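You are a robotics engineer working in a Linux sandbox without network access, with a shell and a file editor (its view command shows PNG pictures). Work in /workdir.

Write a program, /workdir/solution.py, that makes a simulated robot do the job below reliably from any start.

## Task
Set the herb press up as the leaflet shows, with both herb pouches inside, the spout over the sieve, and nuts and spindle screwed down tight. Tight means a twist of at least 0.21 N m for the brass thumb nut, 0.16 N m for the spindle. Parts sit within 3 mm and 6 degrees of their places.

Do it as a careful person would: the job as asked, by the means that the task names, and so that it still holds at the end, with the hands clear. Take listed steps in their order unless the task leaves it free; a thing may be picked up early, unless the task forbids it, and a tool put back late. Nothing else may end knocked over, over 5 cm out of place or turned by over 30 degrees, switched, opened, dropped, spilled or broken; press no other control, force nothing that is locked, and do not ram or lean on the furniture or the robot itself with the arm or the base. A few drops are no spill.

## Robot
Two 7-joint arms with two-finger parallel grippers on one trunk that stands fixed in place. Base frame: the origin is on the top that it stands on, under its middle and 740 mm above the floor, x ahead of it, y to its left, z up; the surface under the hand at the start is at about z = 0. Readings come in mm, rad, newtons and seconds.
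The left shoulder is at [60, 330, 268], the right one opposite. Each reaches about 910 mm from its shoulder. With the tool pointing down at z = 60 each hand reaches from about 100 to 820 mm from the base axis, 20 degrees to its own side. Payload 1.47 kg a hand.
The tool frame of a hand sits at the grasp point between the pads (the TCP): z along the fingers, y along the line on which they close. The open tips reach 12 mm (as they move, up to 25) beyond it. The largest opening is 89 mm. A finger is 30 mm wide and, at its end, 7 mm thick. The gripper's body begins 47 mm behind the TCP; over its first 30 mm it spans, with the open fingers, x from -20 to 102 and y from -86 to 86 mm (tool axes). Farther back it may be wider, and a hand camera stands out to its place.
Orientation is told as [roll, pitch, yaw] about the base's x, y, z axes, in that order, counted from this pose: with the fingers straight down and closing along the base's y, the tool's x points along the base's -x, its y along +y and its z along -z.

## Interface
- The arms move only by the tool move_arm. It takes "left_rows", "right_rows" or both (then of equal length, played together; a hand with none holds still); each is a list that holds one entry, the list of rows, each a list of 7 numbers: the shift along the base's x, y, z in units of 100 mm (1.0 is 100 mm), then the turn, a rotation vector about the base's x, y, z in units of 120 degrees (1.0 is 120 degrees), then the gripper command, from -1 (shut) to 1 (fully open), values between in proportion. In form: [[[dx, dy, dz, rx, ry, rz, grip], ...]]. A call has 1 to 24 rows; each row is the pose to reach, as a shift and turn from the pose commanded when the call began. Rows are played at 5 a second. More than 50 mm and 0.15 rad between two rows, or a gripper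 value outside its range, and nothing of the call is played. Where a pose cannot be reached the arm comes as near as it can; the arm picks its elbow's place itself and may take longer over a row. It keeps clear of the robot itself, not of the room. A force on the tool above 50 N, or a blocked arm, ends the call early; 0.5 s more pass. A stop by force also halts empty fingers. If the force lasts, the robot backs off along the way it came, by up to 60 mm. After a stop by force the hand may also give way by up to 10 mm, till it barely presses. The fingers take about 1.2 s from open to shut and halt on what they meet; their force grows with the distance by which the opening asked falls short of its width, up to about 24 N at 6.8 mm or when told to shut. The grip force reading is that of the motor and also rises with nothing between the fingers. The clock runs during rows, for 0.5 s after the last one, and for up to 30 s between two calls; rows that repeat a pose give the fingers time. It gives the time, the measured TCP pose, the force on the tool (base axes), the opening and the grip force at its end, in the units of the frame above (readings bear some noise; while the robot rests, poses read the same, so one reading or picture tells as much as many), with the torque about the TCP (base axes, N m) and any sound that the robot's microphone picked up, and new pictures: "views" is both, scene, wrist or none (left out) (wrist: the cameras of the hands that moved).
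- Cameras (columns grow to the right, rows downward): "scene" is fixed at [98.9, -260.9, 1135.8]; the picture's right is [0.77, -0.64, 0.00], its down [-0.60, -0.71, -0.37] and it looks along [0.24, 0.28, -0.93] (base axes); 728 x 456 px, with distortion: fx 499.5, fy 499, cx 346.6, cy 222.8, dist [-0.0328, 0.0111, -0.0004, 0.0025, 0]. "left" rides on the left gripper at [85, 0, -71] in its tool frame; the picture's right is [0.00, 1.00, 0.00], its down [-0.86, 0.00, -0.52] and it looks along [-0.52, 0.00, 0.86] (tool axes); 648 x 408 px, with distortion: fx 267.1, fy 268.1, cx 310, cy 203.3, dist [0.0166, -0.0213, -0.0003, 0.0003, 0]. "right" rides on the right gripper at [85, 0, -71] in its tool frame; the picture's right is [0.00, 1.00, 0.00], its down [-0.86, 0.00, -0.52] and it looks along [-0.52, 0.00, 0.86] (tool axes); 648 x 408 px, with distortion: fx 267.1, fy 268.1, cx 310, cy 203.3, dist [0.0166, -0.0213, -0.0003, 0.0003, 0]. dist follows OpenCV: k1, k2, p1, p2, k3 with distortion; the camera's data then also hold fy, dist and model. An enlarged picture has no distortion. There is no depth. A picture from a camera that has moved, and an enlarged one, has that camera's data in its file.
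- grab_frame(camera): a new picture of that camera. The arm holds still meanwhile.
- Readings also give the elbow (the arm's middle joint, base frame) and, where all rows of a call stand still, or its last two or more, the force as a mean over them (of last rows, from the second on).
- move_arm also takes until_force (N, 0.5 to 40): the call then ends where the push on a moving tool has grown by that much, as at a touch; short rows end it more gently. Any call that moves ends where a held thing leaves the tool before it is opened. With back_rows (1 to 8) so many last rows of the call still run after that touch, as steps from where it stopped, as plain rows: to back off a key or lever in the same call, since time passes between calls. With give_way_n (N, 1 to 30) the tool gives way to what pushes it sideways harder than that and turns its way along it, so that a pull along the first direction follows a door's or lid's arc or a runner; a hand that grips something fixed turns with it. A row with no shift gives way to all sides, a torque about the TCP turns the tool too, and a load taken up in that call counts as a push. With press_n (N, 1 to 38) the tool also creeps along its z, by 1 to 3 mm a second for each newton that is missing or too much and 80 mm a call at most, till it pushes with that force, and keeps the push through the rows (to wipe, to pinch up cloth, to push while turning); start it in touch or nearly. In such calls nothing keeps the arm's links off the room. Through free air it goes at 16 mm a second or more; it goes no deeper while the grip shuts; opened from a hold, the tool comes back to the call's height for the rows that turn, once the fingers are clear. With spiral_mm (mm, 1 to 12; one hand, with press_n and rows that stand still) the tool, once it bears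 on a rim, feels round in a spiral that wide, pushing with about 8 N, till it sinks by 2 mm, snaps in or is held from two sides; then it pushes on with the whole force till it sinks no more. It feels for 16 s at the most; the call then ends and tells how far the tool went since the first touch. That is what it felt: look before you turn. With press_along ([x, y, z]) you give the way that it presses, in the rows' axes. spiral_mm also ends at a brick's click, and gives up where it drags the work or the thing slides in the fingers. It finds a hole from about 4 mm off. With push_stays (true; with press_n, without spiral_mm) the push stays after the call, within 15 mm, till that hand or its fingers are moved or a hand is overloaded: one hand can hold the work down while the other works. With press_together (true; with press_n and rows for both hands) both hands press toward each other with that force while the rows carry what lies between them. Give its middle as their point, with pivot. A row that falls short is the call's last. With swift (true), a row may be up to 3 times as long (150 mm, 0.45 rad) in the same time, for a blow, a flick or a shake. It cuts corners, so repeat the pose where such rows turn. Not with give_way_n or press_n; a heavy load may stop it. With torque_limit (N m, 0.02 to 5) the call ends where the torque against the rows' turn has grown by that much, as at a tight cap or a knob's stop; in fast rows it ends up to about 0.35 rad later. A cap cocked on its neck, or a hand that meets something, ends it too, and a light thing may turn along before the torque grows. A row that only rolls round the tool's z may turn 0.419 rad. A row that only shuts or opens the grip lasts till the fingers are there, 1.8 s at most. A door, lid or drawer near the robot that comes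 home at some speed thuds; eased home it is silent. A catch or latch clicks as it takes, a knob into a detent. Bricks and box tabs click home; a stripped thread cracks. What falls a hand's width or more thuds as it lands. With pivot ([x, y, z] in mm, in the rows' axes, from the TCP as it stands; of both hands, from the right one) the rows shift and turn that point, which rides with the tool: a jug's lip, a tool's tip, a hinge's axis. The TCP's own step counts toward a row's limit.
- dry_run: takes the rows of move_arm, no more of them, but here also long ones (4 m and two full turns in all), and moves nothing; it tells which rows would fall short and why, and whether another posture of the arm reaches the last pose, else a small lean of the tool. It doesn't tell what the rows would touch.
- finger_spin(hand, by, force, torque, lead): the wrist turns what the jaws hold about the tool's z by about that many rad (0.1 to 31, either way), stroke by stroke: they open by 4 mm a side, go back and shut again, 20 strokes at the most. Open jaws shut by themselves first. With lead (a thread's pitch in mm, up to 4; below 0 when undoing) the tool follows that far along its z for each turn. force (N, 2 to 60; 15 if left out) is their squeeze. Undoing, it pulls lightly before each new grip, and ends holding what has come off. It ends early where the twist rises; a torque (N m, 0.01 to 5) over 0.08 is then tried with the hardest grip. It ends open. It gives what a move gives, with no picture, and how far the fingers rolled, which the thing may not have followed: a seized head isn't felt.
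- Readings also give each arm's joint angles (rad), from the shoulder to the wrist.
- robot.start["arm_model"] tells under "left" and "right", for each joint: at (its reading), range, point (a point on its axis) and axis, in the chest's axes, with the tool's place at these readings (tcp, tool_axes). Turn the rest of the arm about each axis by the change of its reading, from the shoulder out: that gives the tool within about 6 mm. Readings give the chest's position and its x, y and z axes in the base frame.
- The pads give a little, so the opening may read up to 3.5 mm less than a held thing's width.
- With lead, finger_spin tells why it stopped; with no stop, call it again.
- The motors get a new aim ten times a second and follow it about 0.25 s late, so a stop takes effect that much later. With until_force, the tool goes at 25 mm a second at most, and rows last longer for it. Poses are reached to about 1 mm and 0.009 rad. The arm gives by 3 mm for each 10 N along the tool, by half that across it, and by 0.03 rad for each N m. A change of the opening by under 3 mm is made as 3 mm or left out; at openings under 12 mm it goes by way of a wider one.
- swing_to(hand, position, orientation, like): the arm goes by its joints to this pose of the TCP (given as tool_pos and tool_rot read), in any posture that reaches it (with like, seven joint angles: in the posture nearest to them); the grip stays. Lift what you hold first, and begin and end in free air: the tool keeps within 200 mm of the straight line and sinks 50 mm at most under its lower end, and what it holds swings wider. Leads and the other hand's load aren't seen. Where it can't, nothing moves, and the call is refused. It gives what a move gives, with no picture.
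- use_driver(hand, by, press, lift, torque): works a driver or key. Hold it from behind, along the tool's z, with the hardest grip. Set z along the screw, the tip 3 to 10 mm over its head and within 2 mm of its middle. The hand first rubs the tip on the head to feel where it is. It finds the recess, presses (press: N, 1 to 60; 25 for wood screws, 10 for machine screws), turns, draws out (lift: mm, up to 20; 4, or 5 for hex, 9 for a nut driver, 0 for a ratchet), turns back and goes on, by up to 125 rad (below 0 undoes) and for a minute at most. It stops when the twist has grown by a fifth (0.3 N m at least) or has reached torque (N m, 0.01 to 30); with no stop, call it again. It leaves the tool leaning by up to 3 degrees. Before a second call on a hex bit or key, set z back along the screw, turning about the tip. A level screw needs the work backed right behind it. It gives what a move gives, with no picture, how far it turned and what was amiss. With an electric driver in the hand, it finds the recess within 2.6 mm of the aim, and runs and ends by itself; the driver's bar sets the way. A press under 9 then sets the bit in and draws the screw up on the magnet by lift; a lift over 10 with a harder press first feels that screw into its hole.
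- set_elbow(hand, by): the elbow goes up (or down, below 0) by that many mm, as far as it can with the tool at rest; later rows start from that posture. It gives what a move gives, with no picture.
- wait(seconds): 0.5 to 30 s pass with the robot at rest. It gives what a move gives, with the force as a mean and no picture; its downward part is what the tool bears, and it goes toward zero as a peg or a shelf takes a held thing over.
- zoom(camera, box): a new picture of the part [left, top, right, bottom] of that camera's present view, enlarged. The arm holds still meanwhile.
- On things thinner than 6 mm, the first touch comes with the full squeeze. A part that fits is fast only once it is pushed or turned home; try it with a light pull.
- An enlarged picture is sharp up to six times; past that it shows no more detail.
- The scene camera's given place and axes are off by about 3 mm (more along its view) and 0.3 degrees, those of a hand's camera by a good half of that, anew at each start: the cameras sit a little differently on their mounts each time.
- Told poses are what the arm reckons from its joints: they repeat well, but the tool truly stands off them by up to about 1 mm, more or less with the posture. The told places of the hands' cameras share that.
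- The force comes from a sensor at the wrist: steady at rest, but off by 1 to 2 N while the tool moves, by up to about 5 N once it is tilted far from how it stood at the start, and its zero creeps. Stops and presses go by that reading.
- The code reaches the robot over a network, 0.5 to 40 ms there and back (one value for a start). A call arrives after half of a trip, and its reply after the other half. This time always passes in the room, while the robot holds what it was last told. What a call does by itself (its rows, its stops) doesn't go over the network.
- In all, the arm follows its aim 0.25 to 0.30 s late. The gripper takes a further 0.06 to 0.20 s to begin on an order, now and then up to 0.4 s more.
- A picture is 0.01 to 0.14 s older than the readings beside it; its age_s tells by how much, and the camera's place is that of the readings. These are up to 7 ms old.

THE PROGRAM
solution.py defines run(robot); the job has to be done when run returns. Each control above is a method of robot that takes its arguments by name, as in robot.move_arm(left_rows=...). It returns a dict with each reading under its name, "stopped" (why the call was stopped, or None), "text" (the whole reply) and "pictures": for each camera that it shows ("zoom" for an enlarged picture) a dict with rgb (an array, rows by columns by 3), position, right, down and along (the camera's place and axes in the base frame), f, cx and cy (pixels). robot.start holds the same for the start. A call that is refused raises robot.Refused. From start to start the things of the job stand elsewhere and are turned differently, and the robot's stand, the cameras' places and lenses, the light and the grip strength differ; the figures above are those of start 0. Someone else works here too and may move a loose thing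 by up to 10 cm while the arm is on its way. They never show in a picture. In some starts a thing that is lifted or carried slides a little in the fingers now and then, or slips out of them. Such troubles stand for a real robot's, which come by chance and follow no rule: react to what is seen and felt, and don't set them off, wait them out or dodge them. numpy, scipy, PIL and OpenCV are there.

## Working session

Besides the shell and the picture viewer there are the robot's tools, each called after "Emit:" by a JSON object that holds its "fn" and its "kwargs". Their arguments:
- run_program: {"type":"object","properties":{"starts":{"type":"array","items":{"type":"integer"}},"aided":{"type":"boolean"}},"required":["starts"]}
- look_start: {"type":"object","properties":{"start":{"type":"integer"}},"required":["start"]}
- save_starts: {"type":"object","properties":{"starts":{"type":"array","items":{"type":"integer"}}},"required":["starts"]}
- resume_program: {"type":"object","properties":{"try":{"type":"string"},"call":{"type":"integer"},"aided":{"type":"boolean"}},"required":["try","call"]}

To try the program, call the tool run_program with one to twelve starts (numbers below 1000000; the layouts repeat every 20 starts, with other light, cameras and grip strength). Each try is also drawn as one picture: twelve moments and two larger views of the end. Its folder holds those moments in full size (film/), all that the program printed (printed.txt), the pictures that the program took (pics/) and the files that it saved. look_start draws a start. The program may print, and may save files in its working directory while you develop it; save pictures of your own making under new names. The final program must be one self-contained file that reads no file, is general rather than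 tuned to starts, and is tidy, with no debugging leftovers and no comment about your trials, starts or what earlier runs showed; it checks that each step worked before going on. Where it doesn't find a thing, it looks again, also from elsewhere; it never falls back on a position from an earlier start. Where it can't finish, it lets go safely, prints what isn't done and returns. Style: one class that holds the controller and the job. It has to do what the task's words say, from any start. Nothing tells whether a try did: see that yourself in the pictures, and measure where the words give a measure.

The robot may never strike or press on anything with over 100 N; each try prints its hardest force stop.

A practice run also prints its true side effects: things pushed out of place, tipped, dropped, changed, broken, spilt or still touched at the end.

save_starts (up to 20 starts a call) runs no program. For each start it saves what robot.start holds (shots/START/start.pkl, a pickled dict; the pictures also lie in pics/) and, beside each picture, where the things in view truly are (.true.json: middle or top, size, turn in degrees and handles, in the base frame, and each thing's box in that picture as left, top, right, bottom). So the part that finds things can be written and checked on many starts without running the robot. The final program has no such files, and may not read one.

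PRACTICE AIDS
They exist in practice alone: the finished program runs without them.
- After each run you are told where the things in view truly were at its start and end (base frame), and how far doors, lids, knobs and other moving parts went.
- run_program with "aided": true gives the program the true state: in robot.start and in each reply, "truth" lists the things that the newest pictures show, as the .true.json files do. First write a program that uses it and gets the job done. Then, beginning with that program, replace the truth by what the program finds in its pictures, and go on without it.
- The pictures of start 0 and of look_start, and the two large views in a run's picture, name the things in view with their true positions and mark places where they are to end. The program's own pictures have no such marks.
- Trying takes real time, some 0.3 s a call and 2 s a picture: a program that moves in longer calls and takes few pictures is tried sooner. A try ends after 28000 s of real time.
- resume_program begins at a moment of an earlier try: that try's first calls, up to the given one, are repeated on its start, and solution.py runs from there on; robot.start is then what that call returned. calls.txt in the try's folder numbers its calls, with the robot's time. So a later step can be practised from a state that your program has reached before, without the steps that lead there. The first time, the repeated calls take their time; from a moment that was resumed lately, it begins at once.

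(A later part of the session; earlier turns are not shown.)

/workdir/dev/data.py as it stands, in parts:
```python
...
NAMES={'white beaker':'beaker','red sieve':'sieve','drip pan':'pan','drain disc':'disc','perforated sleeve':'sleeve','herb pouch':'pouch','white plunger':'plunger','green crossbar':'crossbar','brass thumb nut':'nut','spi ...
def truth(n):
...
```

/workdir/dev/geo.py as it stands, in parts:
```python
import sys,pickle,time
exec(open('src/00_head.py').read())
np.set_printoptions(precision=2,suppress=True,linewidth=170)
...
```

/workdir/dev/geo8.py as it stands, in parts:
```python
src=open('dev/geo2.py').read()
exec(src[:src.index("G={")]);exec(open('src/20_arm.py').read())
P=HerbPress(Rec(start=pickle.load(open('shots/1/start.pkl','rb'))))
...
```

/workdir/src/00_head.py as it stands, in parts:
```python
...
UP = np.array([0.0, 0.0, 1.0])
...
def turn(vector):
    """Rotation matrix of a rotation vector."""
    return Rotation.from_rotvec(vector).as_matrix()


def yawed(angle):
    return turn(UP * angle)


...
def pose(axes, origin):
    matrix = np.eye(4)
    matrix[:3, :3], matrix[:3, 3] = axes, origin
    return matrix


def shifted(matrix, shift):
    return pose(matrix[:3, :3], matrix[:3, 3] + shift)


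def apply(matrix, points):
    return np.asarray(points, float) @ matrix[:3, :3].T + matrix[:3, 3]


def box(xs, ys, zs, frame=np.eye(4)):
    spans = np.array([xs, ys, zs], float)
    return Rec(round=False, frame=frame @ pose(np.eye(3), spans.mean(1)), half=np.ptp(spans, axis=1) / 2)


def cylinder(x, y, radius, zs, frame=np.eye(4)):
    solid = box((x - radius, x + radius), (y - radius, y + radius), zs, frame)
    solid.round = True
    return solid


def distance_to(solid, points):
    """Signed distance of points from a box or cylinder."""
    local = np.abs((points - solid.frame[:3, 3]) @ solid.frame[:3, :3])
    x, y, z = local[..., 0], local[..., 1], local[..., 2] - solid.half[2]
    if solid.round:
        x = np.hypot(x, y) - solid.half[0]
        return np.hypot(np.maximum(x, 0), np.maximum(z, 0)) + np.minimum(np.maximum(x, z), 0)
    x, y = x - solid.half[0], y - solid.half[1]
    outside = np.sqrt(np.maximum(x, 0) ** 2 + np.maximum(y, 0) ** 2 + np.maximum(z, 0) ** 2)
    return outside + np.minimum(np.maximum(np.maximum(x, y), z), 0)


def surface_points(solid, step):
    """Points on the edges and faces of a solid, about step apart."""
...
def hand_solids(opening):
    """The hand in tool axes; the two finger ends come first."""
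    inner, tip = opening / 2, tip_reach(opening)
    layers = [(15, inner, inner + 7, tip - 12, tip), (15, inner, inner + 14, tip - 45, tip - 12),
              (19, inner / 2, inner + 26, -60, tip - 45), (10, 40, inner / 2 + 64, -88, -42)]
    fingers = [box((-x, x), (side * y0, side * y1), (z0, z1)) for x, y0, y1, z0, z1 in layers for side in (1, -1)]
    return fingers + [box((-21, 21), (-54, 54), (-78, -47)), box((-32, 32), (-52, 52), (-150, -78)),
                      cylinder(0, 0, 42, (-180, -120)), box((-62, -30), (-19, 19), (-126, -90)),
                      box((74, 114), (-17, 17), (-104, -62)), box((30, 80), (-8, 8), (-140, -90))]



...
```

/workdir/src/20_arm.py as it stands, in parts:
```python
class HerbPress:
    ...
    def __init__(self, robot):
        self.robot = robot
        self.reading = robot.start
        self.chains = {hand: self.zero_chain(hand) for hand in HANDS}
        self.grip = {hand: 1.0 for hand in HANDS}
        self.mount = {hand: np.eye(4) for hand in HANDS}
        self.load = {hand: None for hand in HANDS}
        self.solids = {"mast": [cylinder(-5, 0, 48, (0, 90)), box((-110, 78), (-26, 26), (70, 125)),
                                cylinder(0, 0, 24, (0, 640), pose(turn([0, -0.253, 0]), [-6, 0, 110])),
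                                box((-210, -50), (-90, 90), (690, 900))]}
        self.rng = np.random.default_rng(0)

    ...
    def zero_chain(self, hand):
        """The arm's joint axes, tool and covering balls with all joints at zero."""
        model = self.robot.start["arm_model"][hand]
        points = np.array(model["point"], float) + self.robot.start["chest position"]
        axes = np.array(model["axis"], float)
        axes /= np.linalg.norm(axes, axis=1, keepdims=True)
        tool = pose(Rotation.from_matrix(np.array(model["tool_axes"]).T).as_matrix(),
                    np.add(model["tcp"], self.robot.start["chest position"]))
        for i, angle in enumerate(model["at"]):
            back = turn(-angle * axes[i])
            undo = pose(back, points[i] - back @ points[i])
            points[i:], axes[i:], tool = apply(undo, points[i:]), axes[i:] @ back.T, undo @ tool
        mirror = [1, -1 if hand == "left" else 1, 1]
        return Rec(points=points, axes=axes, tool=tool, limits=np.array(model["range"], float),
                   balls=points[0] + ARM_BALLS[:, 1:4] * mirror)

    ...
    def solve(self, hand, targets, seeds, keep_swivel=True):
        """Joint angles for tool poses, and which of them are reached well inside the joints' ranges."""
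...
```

View /workdir/dev/a.png

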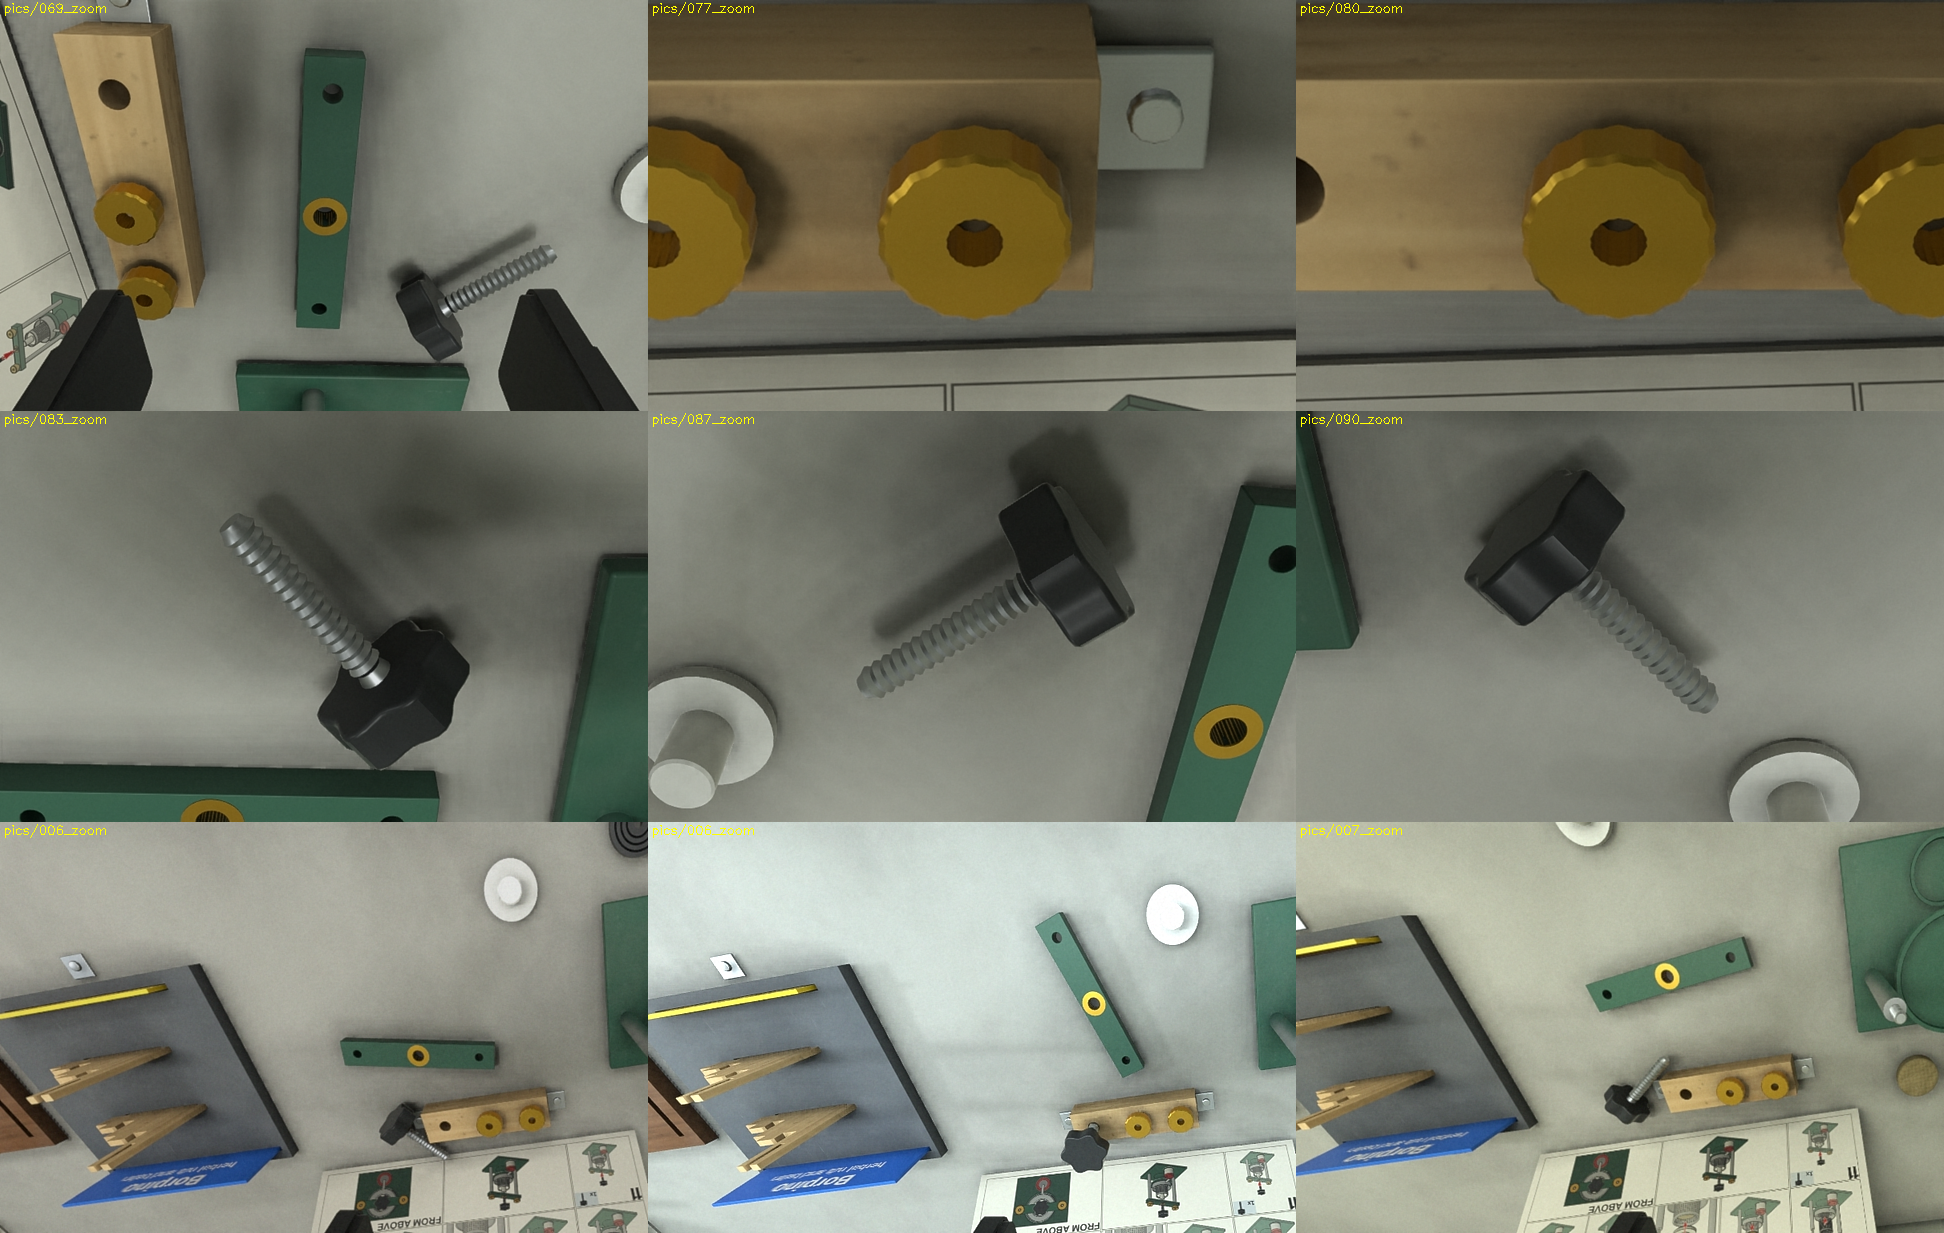

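```bash
cd /workdir; python3 - <<'E'
s=open('src/00_head.py').read()
s=s.replace('''    return Rec(round=False, frame=frame @ pose(np.eye(3), spans.mean(1)), half=np.ptp(spans, axis=1) / 2)


def cylinder(x, y, radius, zs, frame=np.eye(4)):
    solid = box((x - radius, x + radius), (y - radius, y + radius), zs, frame)
    solid.round = True
    return solid
''','''    return Rec(round=False, bore=0, frame=frame @ pose(np.eye(3), spans.mean(1)), half=np.ptp(spans, axis=1) / 2)


def cylinder(radius, zs, x=0, y=0, bore=0, frame=np.eye(4)):
    solid = box((x - radius, x + radius), (y - radius, y + radius), zs, frame)
    solid.round, solid.bore = True, bore
    return solid


def placed(matrix, solids):
    return [Rec(**{**vars(solid), "frame": matrix @ solid.frame}) for solid in solids]
''')
s=s.replace('''        x = np.hypot(x, y) - solid.half[0]
''','''        radius = np.hypot(x, y)
        x = np.maximum(radius - solid.half[0], solid.bore - radius if solid.bore else -np.inf)
''')
s=s.replace("cylinder(0, 0, 42, (-180, -120))","cylinder(42, (-180, -120))")
open('src/00_head.py','w').write(s)
s=open('src/20_arm.py').read()
s=s.replace("cylinder(-5, 0, 48, (0, 90))","cylinder(48, (0, 90), x=-5)").replace("cylinder(0, 0, 24, (0, 640), pose(turn([0, -0.253, 0]), [-6, 0, 110]))","cylinder(24, (0, 640), frame=pose(turn([0, -0.253, 0]), [-6, 0, 110]))")
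open('src/20_arm.py','w').write(s)
E
cat > src/10_vision.py <<'E'
# ---------------------------------------------------------------------- models and pictures

def strokes(points, directions):
    """Edge points, each with a second point a little farther along the edge."""
    return np.stack([points, points + 0.1 * directions / np.linalg.norm(directions, axis=-1, keepdims=True)])


def ring(radius, z, x=0, y=0, lobes=0.0):
    angles = np.linspace(0, 2 * np.pi, int(np.clip(2.6 * radius, 14, 90)), endpoint=False) + [[0], [1e-3]]
    radii = radius + lobes * np.cos(6 * angles)
    points = np.stack([x + radii * np.cos(angles), y + radii * np.sin(angles), np.full_like(angles, z)], -1)
    return strokes(points[0], points[1] - points[0])


def line(start, end):
    span = np.subtract(end, start)
    count = int(np.clip(np.linalg.norm(span) / 3, 2, 30))
    return strokes(start + span * ((np.arange(count) + 0.5) / count)[:, None], span)


def rectangle(xs, ys, z):
    corners = [(xs[0], ys[0], z), (xs[1], ys[0], z), (xs[1], ys[1], z), (xs[0], ys[1], z)]
    return np.hstack([line(corners[i - 1], corners[i]) for i in range(4)])


def chord(start, ray, radius):
    """Where rays enter and leave an endless cylinder about the z axis."""
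    a, b = (ray[:, :2] ** 2).sum(1) + 1e-12, (start[:, :2] * ray[:, :2]).sum(1)
    square = b * b - a * ((start[:, :2] ** 2).sum(1) - radius ** 2)
    half = np.where(square > 0, np.sqrt(np.abs(square)) / a, -np.inf)
    return -b / a - half, -b / a + half


def hidden(solids, points, eye, grow):
    """Which points the solids, grown by so much, hide from the eye."""
    result = np.zeros(len(points), bool)
    for solid in solids:
        start, ray = (points - solid.frame[:3, 3]) @ solid.frame[:3, :3], (eye - points) @ solid.frame[:3, :3]
        half = solid.half + grow
        cuts = (np.array([-half, half])[:, None] - start) / (ray + 1e-12)
        near, far = np.maximum(cuts.min(0).max(1), 0), np.minimum(cuts.max(0).min(1), 1)
        if solid.round:
            first, last = chord(start, ray, half[0])
            near, far = np.maximum(near, first), np.minimum(far, last)
        if solid.bore:
            first, last = chord(start, ray, solid.bore - grow)
            far[(first <= near) & (last >= far)] = -1
        result |= near < far
    return result


def make_shot(picture, mount, screens):
    """A picture with its camera, its colours (brightness, red, yellow) and the directions of its edges."""
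    axes = Rotation.from_matrix(np.array([picture[key] for key in ("right", "down", "along")]).T).as_matrix()
    rgb = picture["rgb"].astype(np.float32)
    image = cv2.GaussianBlur(np.log(rgb + 25), (0, 0), 0.9)
    colour = np.log(cv2.GaussianBlur(rgb, (0, 0), 0.8) + 10) @ np.float32([[1 / 3, 1, 0], [1 / 3, -1, 1], [1 / 3, 0, -1]])
    grey = (np.abs(colour[..., 1]) < 0.17) & (np.abs(colour[..., 2] - 0.05) < 0.22) & (colour[..., 0] > 4.2)
    colour -= np.median(colour[grey][::7], axis=0) if grey.sum() > 1000 else np.float32([5, 0, 0.05])
    gx, gy = (cv2.Sobel(image, cv2.CV_32F, *order, scale=1 / 8) for order in ((1, 0), (0, 1)))
    power = (gx * gx + gy * gy).sum(2)
    field = np.dstack([(gx * gx - gy * gy).sum(2), 2 * (gx * gy).sum(2)])
    field /= (power + 5 * np.median(power) + 6e-5)[..., None]
    told = pose(axes, picture["position"])
    return Rec(told=told, camera=told @ mount, focal=picture["f"], centre=np.array([picture["cx"], picture["cy"]]),
               size=np.array(image.shape[1::-1]), image=image, colour=colour, field=field, screens=screens)


def project(shot, points):
    local = (points - shot.camera[:3, 3]) @ shot.camera[:3, :3]
    return local[..., :2] / np.maximum(local[..., 2:], 1e-3) * shot.focal + shot.centre


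def in_view(shot, points, screens=()):
    pixels = project(shot, points)
    seen = ((pixels > 2) & (pixels < shot.size - 3)).all(1)
    seen[seen] = ~hidden([*shot.screens, *screens], points[seen], shot.camera[:3, 3], 0.8)
    return seen


def sample(image, pixels):
    """Values of the image at a table of pixels."""
    return np.concatenate([cv2.remap(image, part, None, cv2.INTER_LINEAR)
                           for part in np.array_split(pixels.astype(np.float32), len(pixels) // 30000 + 1)])


def visible_edges(shot, shape, place, screens=()):
    """The shape's edges that show in the picture, and what share they are of those that face the camera."""
    eye = apply(np.linalg.inv(place), shot.camera[:3, 3])
    edges = list(shape.edges)
    for solid in shape.sides:
        x, y, _ = apply(np.linalg.inv(solid.frame), eye)
        radius, _, half = solid.half
        for sign in (1, -1) if np.hypot(x, y) > radius else ():
            angle = np.arctan2(y, x) + sign * np.arccos(radius / np.hypot(x, y))
            x0, y0 = radius * np.cos(angle), radius * np.sin(angle)
            edges.append(apply(solid.frame, line((x0, y0, -half), (x0, y0, half))))
    edges = np.hstack(edges)
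    edges = edges[:, ~hidden(shape.solids, edges[0], eye, -0.35)]
    seen = in_view(shot, apply(place, edges[0]), screens)
    return edges[:, seen], seen.mean()


def edge_score(shot, edges, shifts, blur=0.0):
    """How well the picture's edges follow these (-1 to 1), for each shift of them; blur is in mm."""
    first, second = project(shot, edges)
    angle = 2 * np.arctan2(*(second - first).T[::-1])
    spread = blur * shot.focal / np.linalg.norm(edges[0].mean(0) - shot.camera[:3, 3])
    field = cv2.GaussianBlur(shot.field, (0, 0), spread) if spread > 1 else shot.field
    values = sample(field, project(shot, edges[0] + shifts[:, None]))
    return -(values[..., 0] * np.cos(angle) + values[..., 1] * np.sin(angle)).mean(1)


def colour_score(shot, shape, points):
    """How well the picture has the shape's colour (0 to 1) at each row of points."""
    values = sample(shot.colour, project(shot, points))
    outside = np.maximum(shape.colour[0] - values, values - shape.colour[1]).clip(0) / [0.2, 0.05, 0.08]
    return np.exp(-(outside ** 2).sum(2)).mean(1)


def grid(reach, step):
    """Shifts along x, y and z within the given reach for each."""
    ticks = [np.arange(-(r // step), r // step + 1) * step for r in reach]
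    return np.stack(np.meshgrid(*ticks, indexing="ij"), -1).reshape(-1, 3)


def search(shot, shape, places, reach, step, screens=()):
    """The best of the places, each tried all over a grid."""
    shifts, best, best_score = grid(reach, step), places[0], -np.inf
    for place in places:
        edges, _ = visible_edges(shot, shape, place, screens)
        if edges.shape[1] > 10:
            scores = edge_score(shot, apply(place, edges), shifts, step / 3)
            if scores.max() > best_score:
                best, best_score = shifted(place, shifts[scores.argmax()]), scores.max()
    return best


def nearest_edges(shot, edges, reach):
    """For each edge point: its normal in the picture, how far off the picture's edge lies and if there is one."""
    first, second = project(shot, edges)
    along = (second - first) / np.linalg.norm(second - first, axis=1, keepdims=True).clip(1e-9)
    normal = along[:, ::-1] * [1, -1]
    ticks = np.arange(-reach - 1, reach + 1.1, 0.5)
    across = first[:, None] + ticks[:, None] * normal[:, None]
    profile = sum(sample(shot.image, across + side * along[:, None]) for side in (-1.5, 0, 1.5)) / 3
    slope = np.linalg.norm(profile[:, 2:] - profile[:, :-2], axis=2)
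    before, middle, after, ticks = slope[:, :-2], slope[:, 1:-1], slope[:, 2:], ticks[2:-2]
    worth = ((middle >= before) & (middle > after)) * np.minimum(middle, 0.08) * np.exp(-1.4 * (ticks / reach) ** 2)
    pick = np.arange(len(first)), worth.argmax(1)
    bend = np.minimum(before[pick] - 2 * middle[pick] + after[pick], -1e-9)
    found = (worth[pick] > 0) & (middle[pick] > 0.016)
    return normal, np.where(found, ticks[pick[1]] + 0.25 * (before[pick] - after[pick]) / bend, 0), found


def fit(shots, shape, place, spread, screens=(), mount_spread=(1e-4,) * 6):
    """Fit the shape's place to the pictures' edges; spread is how far it may be off (x, y, z, then turns).

    With mount_spread the camera's seat on the hand is fitted as well, and the shots' cameras follow it.
    """
    middle = apply(place, shape.middle)
    prior = 1 / np.array([*spread, *mount_spread]) ** 2
    start, cameras, change = place, [shot.camera for shot in shots], np.zeros(12)
    for reach in (5, 3.5, 2.5, 2, 1.5):
        rates, misses = [np.zeros((0, 12))], [np.zeros(0)]
        for shot in shots:
            edges = apply(place, visible_edges(shot, shape, place, screens)[0])
            if edges.shape[1]:
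                normal, offset, found = nearest_edges(shot, edges, reach)
                local = apply(np.linalg.inv(shot.camera), edges[0])
                push = np.column_stack([normal, -(normal * local[:, :2]).sum(1) / local[:, 2]])
                push *= shot.focal / local[:, 2:]
                world = push @ shot.camera[:3, :3].T
                rates.append(np.hstack([world, np.cross(edges[0] - middle, world), -push, -np.cross(local, push)])[found])
                misses.append(offset[found])
        rates, misses, step = np.vstack(rates), np.concatenate(misses), np.zeros(12)
        for _ in range(6):
            weights = 0.3 / (1 + ((misses - rates @ step) / (reach / 2.5)) ** 2) ** 2
            step = np.linalg.solve(rates.T @ (rates * weights[:, None]) + np.diag(prior),
                                   rates.T @ (weights * misses) - prior * change)
        change += step
        axes = turn(change[3:6])
        place = pose(axes, middle + change[:3] - axes @ middle) @ start
        for shot, camera in zip(shots, cameras):
            shot.camera = camera @ pose(turn(change[9:]), change[6:9])
    return place


def judge(shot, shape, place, screens=()):
    """How well the picture bears out the shape at that place (0 to 1), and how much of it is in view."""
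    edges, share = visible_edges(shot, shape, place, screens)
    if edges.shape[1] < 12:
        return 0.0, 0.0
    edges = apply(place, edges)
    near = nearest_edges(shot, edges, 1.5)[2].mean()
    return float(np.sqrt(near * edge_score(shot, edges, np.zeros((1, 3)))[0].clip(0))), share


E
cat > src/12_shapes.py <<'E'
def make_shape(solids, edges, sides=None, colour=None, patch=None, turns=0, rests=(np.eye(4),), **more):
    """A thing's model, standing upright on the origin.

    solids hide and obstruct; edges, and the outlines of the round sides, are what pictures show of it.
    Its colour shows along the patch. It looks the same after each whole turn / turns (0: after any turn).
    """
    bounds = np.vstack([surface_points(solid, 10) for solid in solids])
    return Rec(solids=solids, edges=edges, sides=[s for s in solids if s.round] if sides is None else sides,
               colour=np.array(colour, float), patch=patch, turns=turns, rests=rests,
               middle=(bounds.min(0) + bounds.max(0)) / 2, height=bounds[:, 2].max(), **more)


# Lowest and highest brightness, redness and yellowness, against the bench.
GREY = (-0.5, -0.08, -0.13), (0.8, 0.04, 0.04)
WHITE = (-0.05, -0.06, -0.10), (1.2, 0.05, 0.04)
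BLACK = (-2.5, -0.10, -0.16), (-0.68, 0.05, 0.04)
RED = (-1.1, 0.45, -0.15), (0.2, 1.6, 0.25)
OLIVE = (-0.65, 0.06, 0.20), (0.05, 0.13, 0.36)
WOOD = (-0.6, 0.12, 0.19), (0.4, 0.22, 0.38)
BRASS = (-0.8, 0.10, 0.55), (0.7, 0.32, 1.3)
GREEN = (-1.0, -0.55, 0.02), (-0.1, -0.22, 0.20)

POST_Y, BEAKER_X = 68.0, -79.5
SPOUT = pose(turn([0, np.pi / 2 + 0.19, 0]), [46, 0, 10])
LUGS = [pose(yawed(np.pi / 6 + k * np.pi / 3), [0, 0, 0]) for k in range(6)]
LOBES = [cylinder(5, (70, 88), 21 * np.cos(k * np.pi / 3), 21 * np.sin(k * np.pi / 3)) for k in range(6)]
SHANK = cylinder(5.5, (4, 70))
BOARD = pose(turn([0, 0.484, 0]), [0, 0, 0])


def lying(tilt, height):
    """The spindle on its side with the middle of its knob over the origin and its tip toward x."""
    axes = turn([0, -tilt, 0]) @ yawed(np.pi / 2)
    return pose(axes, height * UP - axes @ (79 * UP))


def raised(height):
    return pose(np.eye(3), height * UP)


SHAPES = {
    "frame": make_shape(
        [box((-110, 55), (-88, 88), (0, 12)), cylinder(47.4, (12, 60)), cylinder(50.7, (54, 65), bore=47.4),
         cylinder(25.6, (12, 15), x=BEAKER_X, bore=23.3),
         *(cylinder(radius, zs, y=y) for y in (POST_Y, -POST_Y) for radius, zs in ((8, (12, 165)), (3.8, (165, 190))))],
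        [rectangle((-110, 55), (-88, 88), 12), ring(50.7, 65), ring(47.4, 65), ring(47.4, 60),
         ring(25.6, 15, x=BEAKER_X), ring(23.3, 15, x=BEAKER_X), ring(23.3, 12, x=BEAKER_X),
         *(ring(radius, z, y=y) for y in (POST_Y, -POST_Y) for radius, z in ((8, 165), (3, 190)))],
        sides=[cylinder(radius, zs, y=y) for y in (POST_Y, -POST_Y) for radius, zs in ((8, (30, 165)), (3.8, (167, 188)))],
        colour=GREEN, patch=ring(40, 60), turns=1),
    "block": make_shape(
        [box((-20, 20), (-22, 128), (0, 30))], [rectangle((-20, 20), (-22, 128), 30), ring(7.5, 30)],
        colour=WOOD, patch=ring(17, 30), turns=1),
    "leaflet": make_shape(
        [box((0, 3), (-210, 210), (0, 300), BOARD), box((60, 200), (-210, 210), (0, 110))],
        [apply(BOARD, line(start, end)) for start, end in
         (((0, -210, 3), (0, 0, 3)), ((0, 0, 3), (0, 210, 3)), ((0, 210, 0), (0, 210, 150)), ((0, -210, 0), (0, -210, 150)))]),
    "beaker": make_shape(
        [cylinder(22, (0, 36), bore=19.3)], [ring(22, 36), ring(19.3, 36), ring(22, 0)],
        colour=WHITE, patch=ring(20.6, 36)),
    "sieve": make_shape(
        [cylinder(23.4, (9, 21), bore=20.8), cylinder(20.8, (9, 12), bore=15.4), cylinder(18, (0, 9), bore=15.4)],
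        [ring(23.4, 21), ring(20.8, 21), ring(23.4, 9), ring(15.4, 12)], sides=[cylinder(23.4, (9, 21))],
        colour=RED, patch=ring(22, 21)),
    "pan": make_shape(
        [cylinder(46, (0, 24), bore=43.25), cylinder(43.25, (0, 3)), cylinder(4, (0, 31), frame=SPOUT)],
        [ring(46, 24), ring(43.25, 24), ring(43.25, 3), ring(46, 0), ring(2.75, 9.5),
         *(apply(lug, rectangle((31, 34), (-3.5, 3.5), 8)) for lug in LUGS), *[apply(SPOUT, ring(4, 31))]],
        sides=[cylinder(46, (0, 24))] + 3 * [cylinder(4, (2, 31), frame=SPOUT)],
        colour=GREY, patch=ring(44.6, 24), turns=1),
    "disc": make_shape(
        [cylinder(24.5, (0, 9), bore=3.6)], [ring(24.5, 9), ring(24.5, 0), ring(3.6, 9)],
        colour=BLACK, patch=ring(21, 9)),
    "sleeve": make_shape(
        [cylinder(29, (0, 62), bore=25.7)], [ring(29, 62), ring(25.7, 62), ring(29, 0)],
        colour=GREY, patch=ring(27.3, 62)),
    "pouch": make_shape(
        [cylinder(23.1, (2, 17.5))], [ring(22.9, 17.5), ring(22.9, 2)], colour=OLIVE, patch=ring(18, 20)),
    "plunger": make_shape(
        [cylinder(25.1, (0, 7.7)), cylinder(11, (7.7, 36))], [ring(25.1, 7.7), ring(25.1, 0), ring(10.6, 36)],
        colour=WHITE, patch=ring(20, 7.7)),
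    "crossbar": make_shape(
        [box((-14, 14), (-85, 85), (0, 16))],
        [rectangle((-14, 14), (-85, 85), 16), rectangle((-14, 14), (-85, 85), 0), ring(12.2, 16), ring(6.2, 16),
         ring(4.5, 16, y=POST_Y), ring(4.5, 16, y=-POST_Y)],
        colour=BRASS, patch=ring(9.3, 16), turns=2),
    "nut": make_shape(
        [cylinder(14.7, (5, 16), bore=4.35), cylinder(8, (0, 5))], [ring(14.5, 15.7), ring(14.7, 5), ring(4.35, 16)],
        sides=[cylinder(14.7, (5, 15))], colour=BRASS, patch=ring(11, 16), rests=(raised(30), raised(0))),
    "spindle": make_shape(
        [SHANK, cylinder(22, (70, 88)), *LOBES], [ring(23.6, 70, lobes=2.2), ring(23.6, 88, lobes=2.2), ring(3.5, 0)],
        sides=[SHANK, *LOBES], colour=BLACK, patch=ring(6, 79), turns=1,
        rests=(lying(np.pi / 2, 22.5), raised(4))),
}


E
cat > dev/vz.py <<'E'
import sys,time,pickle,glob
sys.path.insert(0,'/workdir/dev')
for f in sorted(glob.glob('/workdir/src/[01]*.py')): exec(open(f).read())
np.set_printoptions(precision=2,suppress=True,linewidth=170)
from data import *
def shot_of(d,mount=np.eye(4)):
    s=make_shot(d['pic'],mount,placed(d['tool'],hand_solids(d.get('w',89))[:-2])); s.rgb=d['pic']['rgb']; return s
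def draw(s,items,k=1,crop=None):
    im=cv2.resize(s.rgb[:,:,::-1],None,fx=k,fy=k,interpolation=cv2.INTER_CUBIC); U=[]
    for j,(shape,place,*scr) in enumerate(items):
        e,_=visible_edges(s,shape,place,*scr); u=project(s,apply(place,e[0])); U.append(u)
        for p in u: cv2.circle(im,tuple(np.round(((p+.5)*k-.5)*16).astype(int)),10,[(255,0,255),(255,255,0),(0,255,255),(0,0,255)][j%4],-1,cv2.LINE_AA,4)
    if crop and len(np.vstack(U)):
        U=np.vstack(U)*k; c=(U.max(0)+U.min(0))/2; r=max(np.ptp(U,axis=0)/[1.58,1])*.6
        M=np.array([[1,0,-c[0]+r*1.58],[0,1,-c[1]+r]],float); im=cv2.warpAffine(im,M,(int(r*3.16),int(r*2)))
    return im
def sheet(ims,cols,out='/workdir/dev/a.png',w=640):
    ims=[cv2.resize(i,(w,int(w*.633)),interpolation=cv2.INTER_AREA) for i in ims]
    while len(ims)%cols: ims.append(ims[0]*0)
    cv2.imwrite(out,np.vstack([np.hstack(ims[i:i+cols]) for i in range(0,len(ims),cols)]))
def rest_of(t):
    k=t['kind']; c=t['c']
    if k=='spindle':
        if t['tilt']<20: return pose(np.eye(3),[c[0],c[1],4])
        return None
    if k=='crossbar': return pose(yawed(t['yaw']+np.pi/2),[c[0],c[1],0])
    if k=='leaflet': return pose(yawed(t['yaw']+np.pi/2),[c[0]-96,c[1],0])
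    return pose(yawed(t['yaw']),[c[0],c[1],30 if k=='nut' else 0])
E
cat > /tmp/s.py <<'E'
exec(open('dev/vz.py').read())
D=pickle.load(open('runs/005_start1/data.pkl','rb')); T=truth(1); ims=[]
for i in (7,8,9,10):
    s=shot_of(D[i]); sh=SHAPES['spindle']; t0=time.time()
    c=[t for t in T if t['kind']=='spindle'][0]['c']
    pl=[pose(yawed(a),[c[0]-35*np.cos(a),c[1]-35*np.sin(a),0])@sh.rests[0] for a in np.arange(0,6.28,.1)]
    p=search(s,sh,pl,(6,6,0),1.5); p=fit([s],sh,p,(5,5,1,.03,.03,.1)); print(apply(p,[0,0,44]),p[:3,2],judge(s,sh,p),time.time()-t0)
    ims.append(draw(s,[(sh,p)],2,1))
for i in (3,4):
    s=shot_of(D[i]); it=[]
    for k,p in (('block',pose(np.eye(3),[436,-250,0])),('crossbar',rest_of([t for t in T if t['kind']=='crossbar'][0])),('nut',pose(np.eye(3),[436,-195,30]))):
        sh=SHAPES[k]; p=search(s,sh,[p],(5,5,0),1); p=fit([s],sh,p,(5,5,1,.003,.003,.05)); print(k,p[:3,3],judge(s,sh,p)); it.append((sh,p))
    ims.append(draw(s,it,2))
for i in (11,23,25):
    s=shot_of(D[i]); k=NAMES[D[i]['name']] if i>11 else 'frame'; sh=SHAPES[k]; p=rest_of([t for t in T if t['kind']==k][0])
    p=search(s,sh,[p],(5,5,0),1); p=fit([s],sh,p,(5,5,1,.003,.003,.05)); print(k,p[:3,3],judge(s,sh,p)); ims.append(draw(s,[(sh,p)],2,1))
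sheet(ims,3)
E
python3 /tmp/s.py
```

```text
[ 249.3  -138.03   22.47] [ 0.78  0.63 -0.  ] (0.5859540841300417, np.float64(1.0)) 0.2582254409790039
[ 249.16 -138.33   22.43] [ 0.78  0.63 -0.01] (0.5859843603387802, np.float64(1.0)) 0.26013660430908203
[ 249.   -136.86   22.23] [0.78 0.63 0.01] (0.6714053521429906, np.float64(1.0)) 0.21729564666748047
[ 249.13 -136.43   22.4 ] [0.78 0.62 0.01] (0.5010508260196012, np.float64(1.0)) 0.21763277053833008
block [ 436.36 -252.79    0.24] (0.8024596607365266, np.float64(0.8571428571428571))
crossbar [ 341.17 -180.65    1.25] (0.9736000605420261, np.float64(1.0))
nut [ 437.08 -195.85   30.01] (0.9157638098857109, np.float64(0.8205128205128205))
block [ 436.63 -253.18    0.47] (0.7498982505529542, np.float64(0.9333333333333333))
crossbar [ 341.52 -179.81    0.17] (0.8837032896763216, np.float64(1.0))
nut [ 436.99 -193.8    29.95] (0.8988605208504767, np.float64(1.0))
frame [348.51  38.14   0.01] (0.8434564434074481, np.float64(1.0))
pan [312.56 220.19  -0.2 ] (0.7586496778787999, np.float64(1.0))
pan [307.8  222.19  -0.17] (0.7748038783069606, np.float64(1.0))
```

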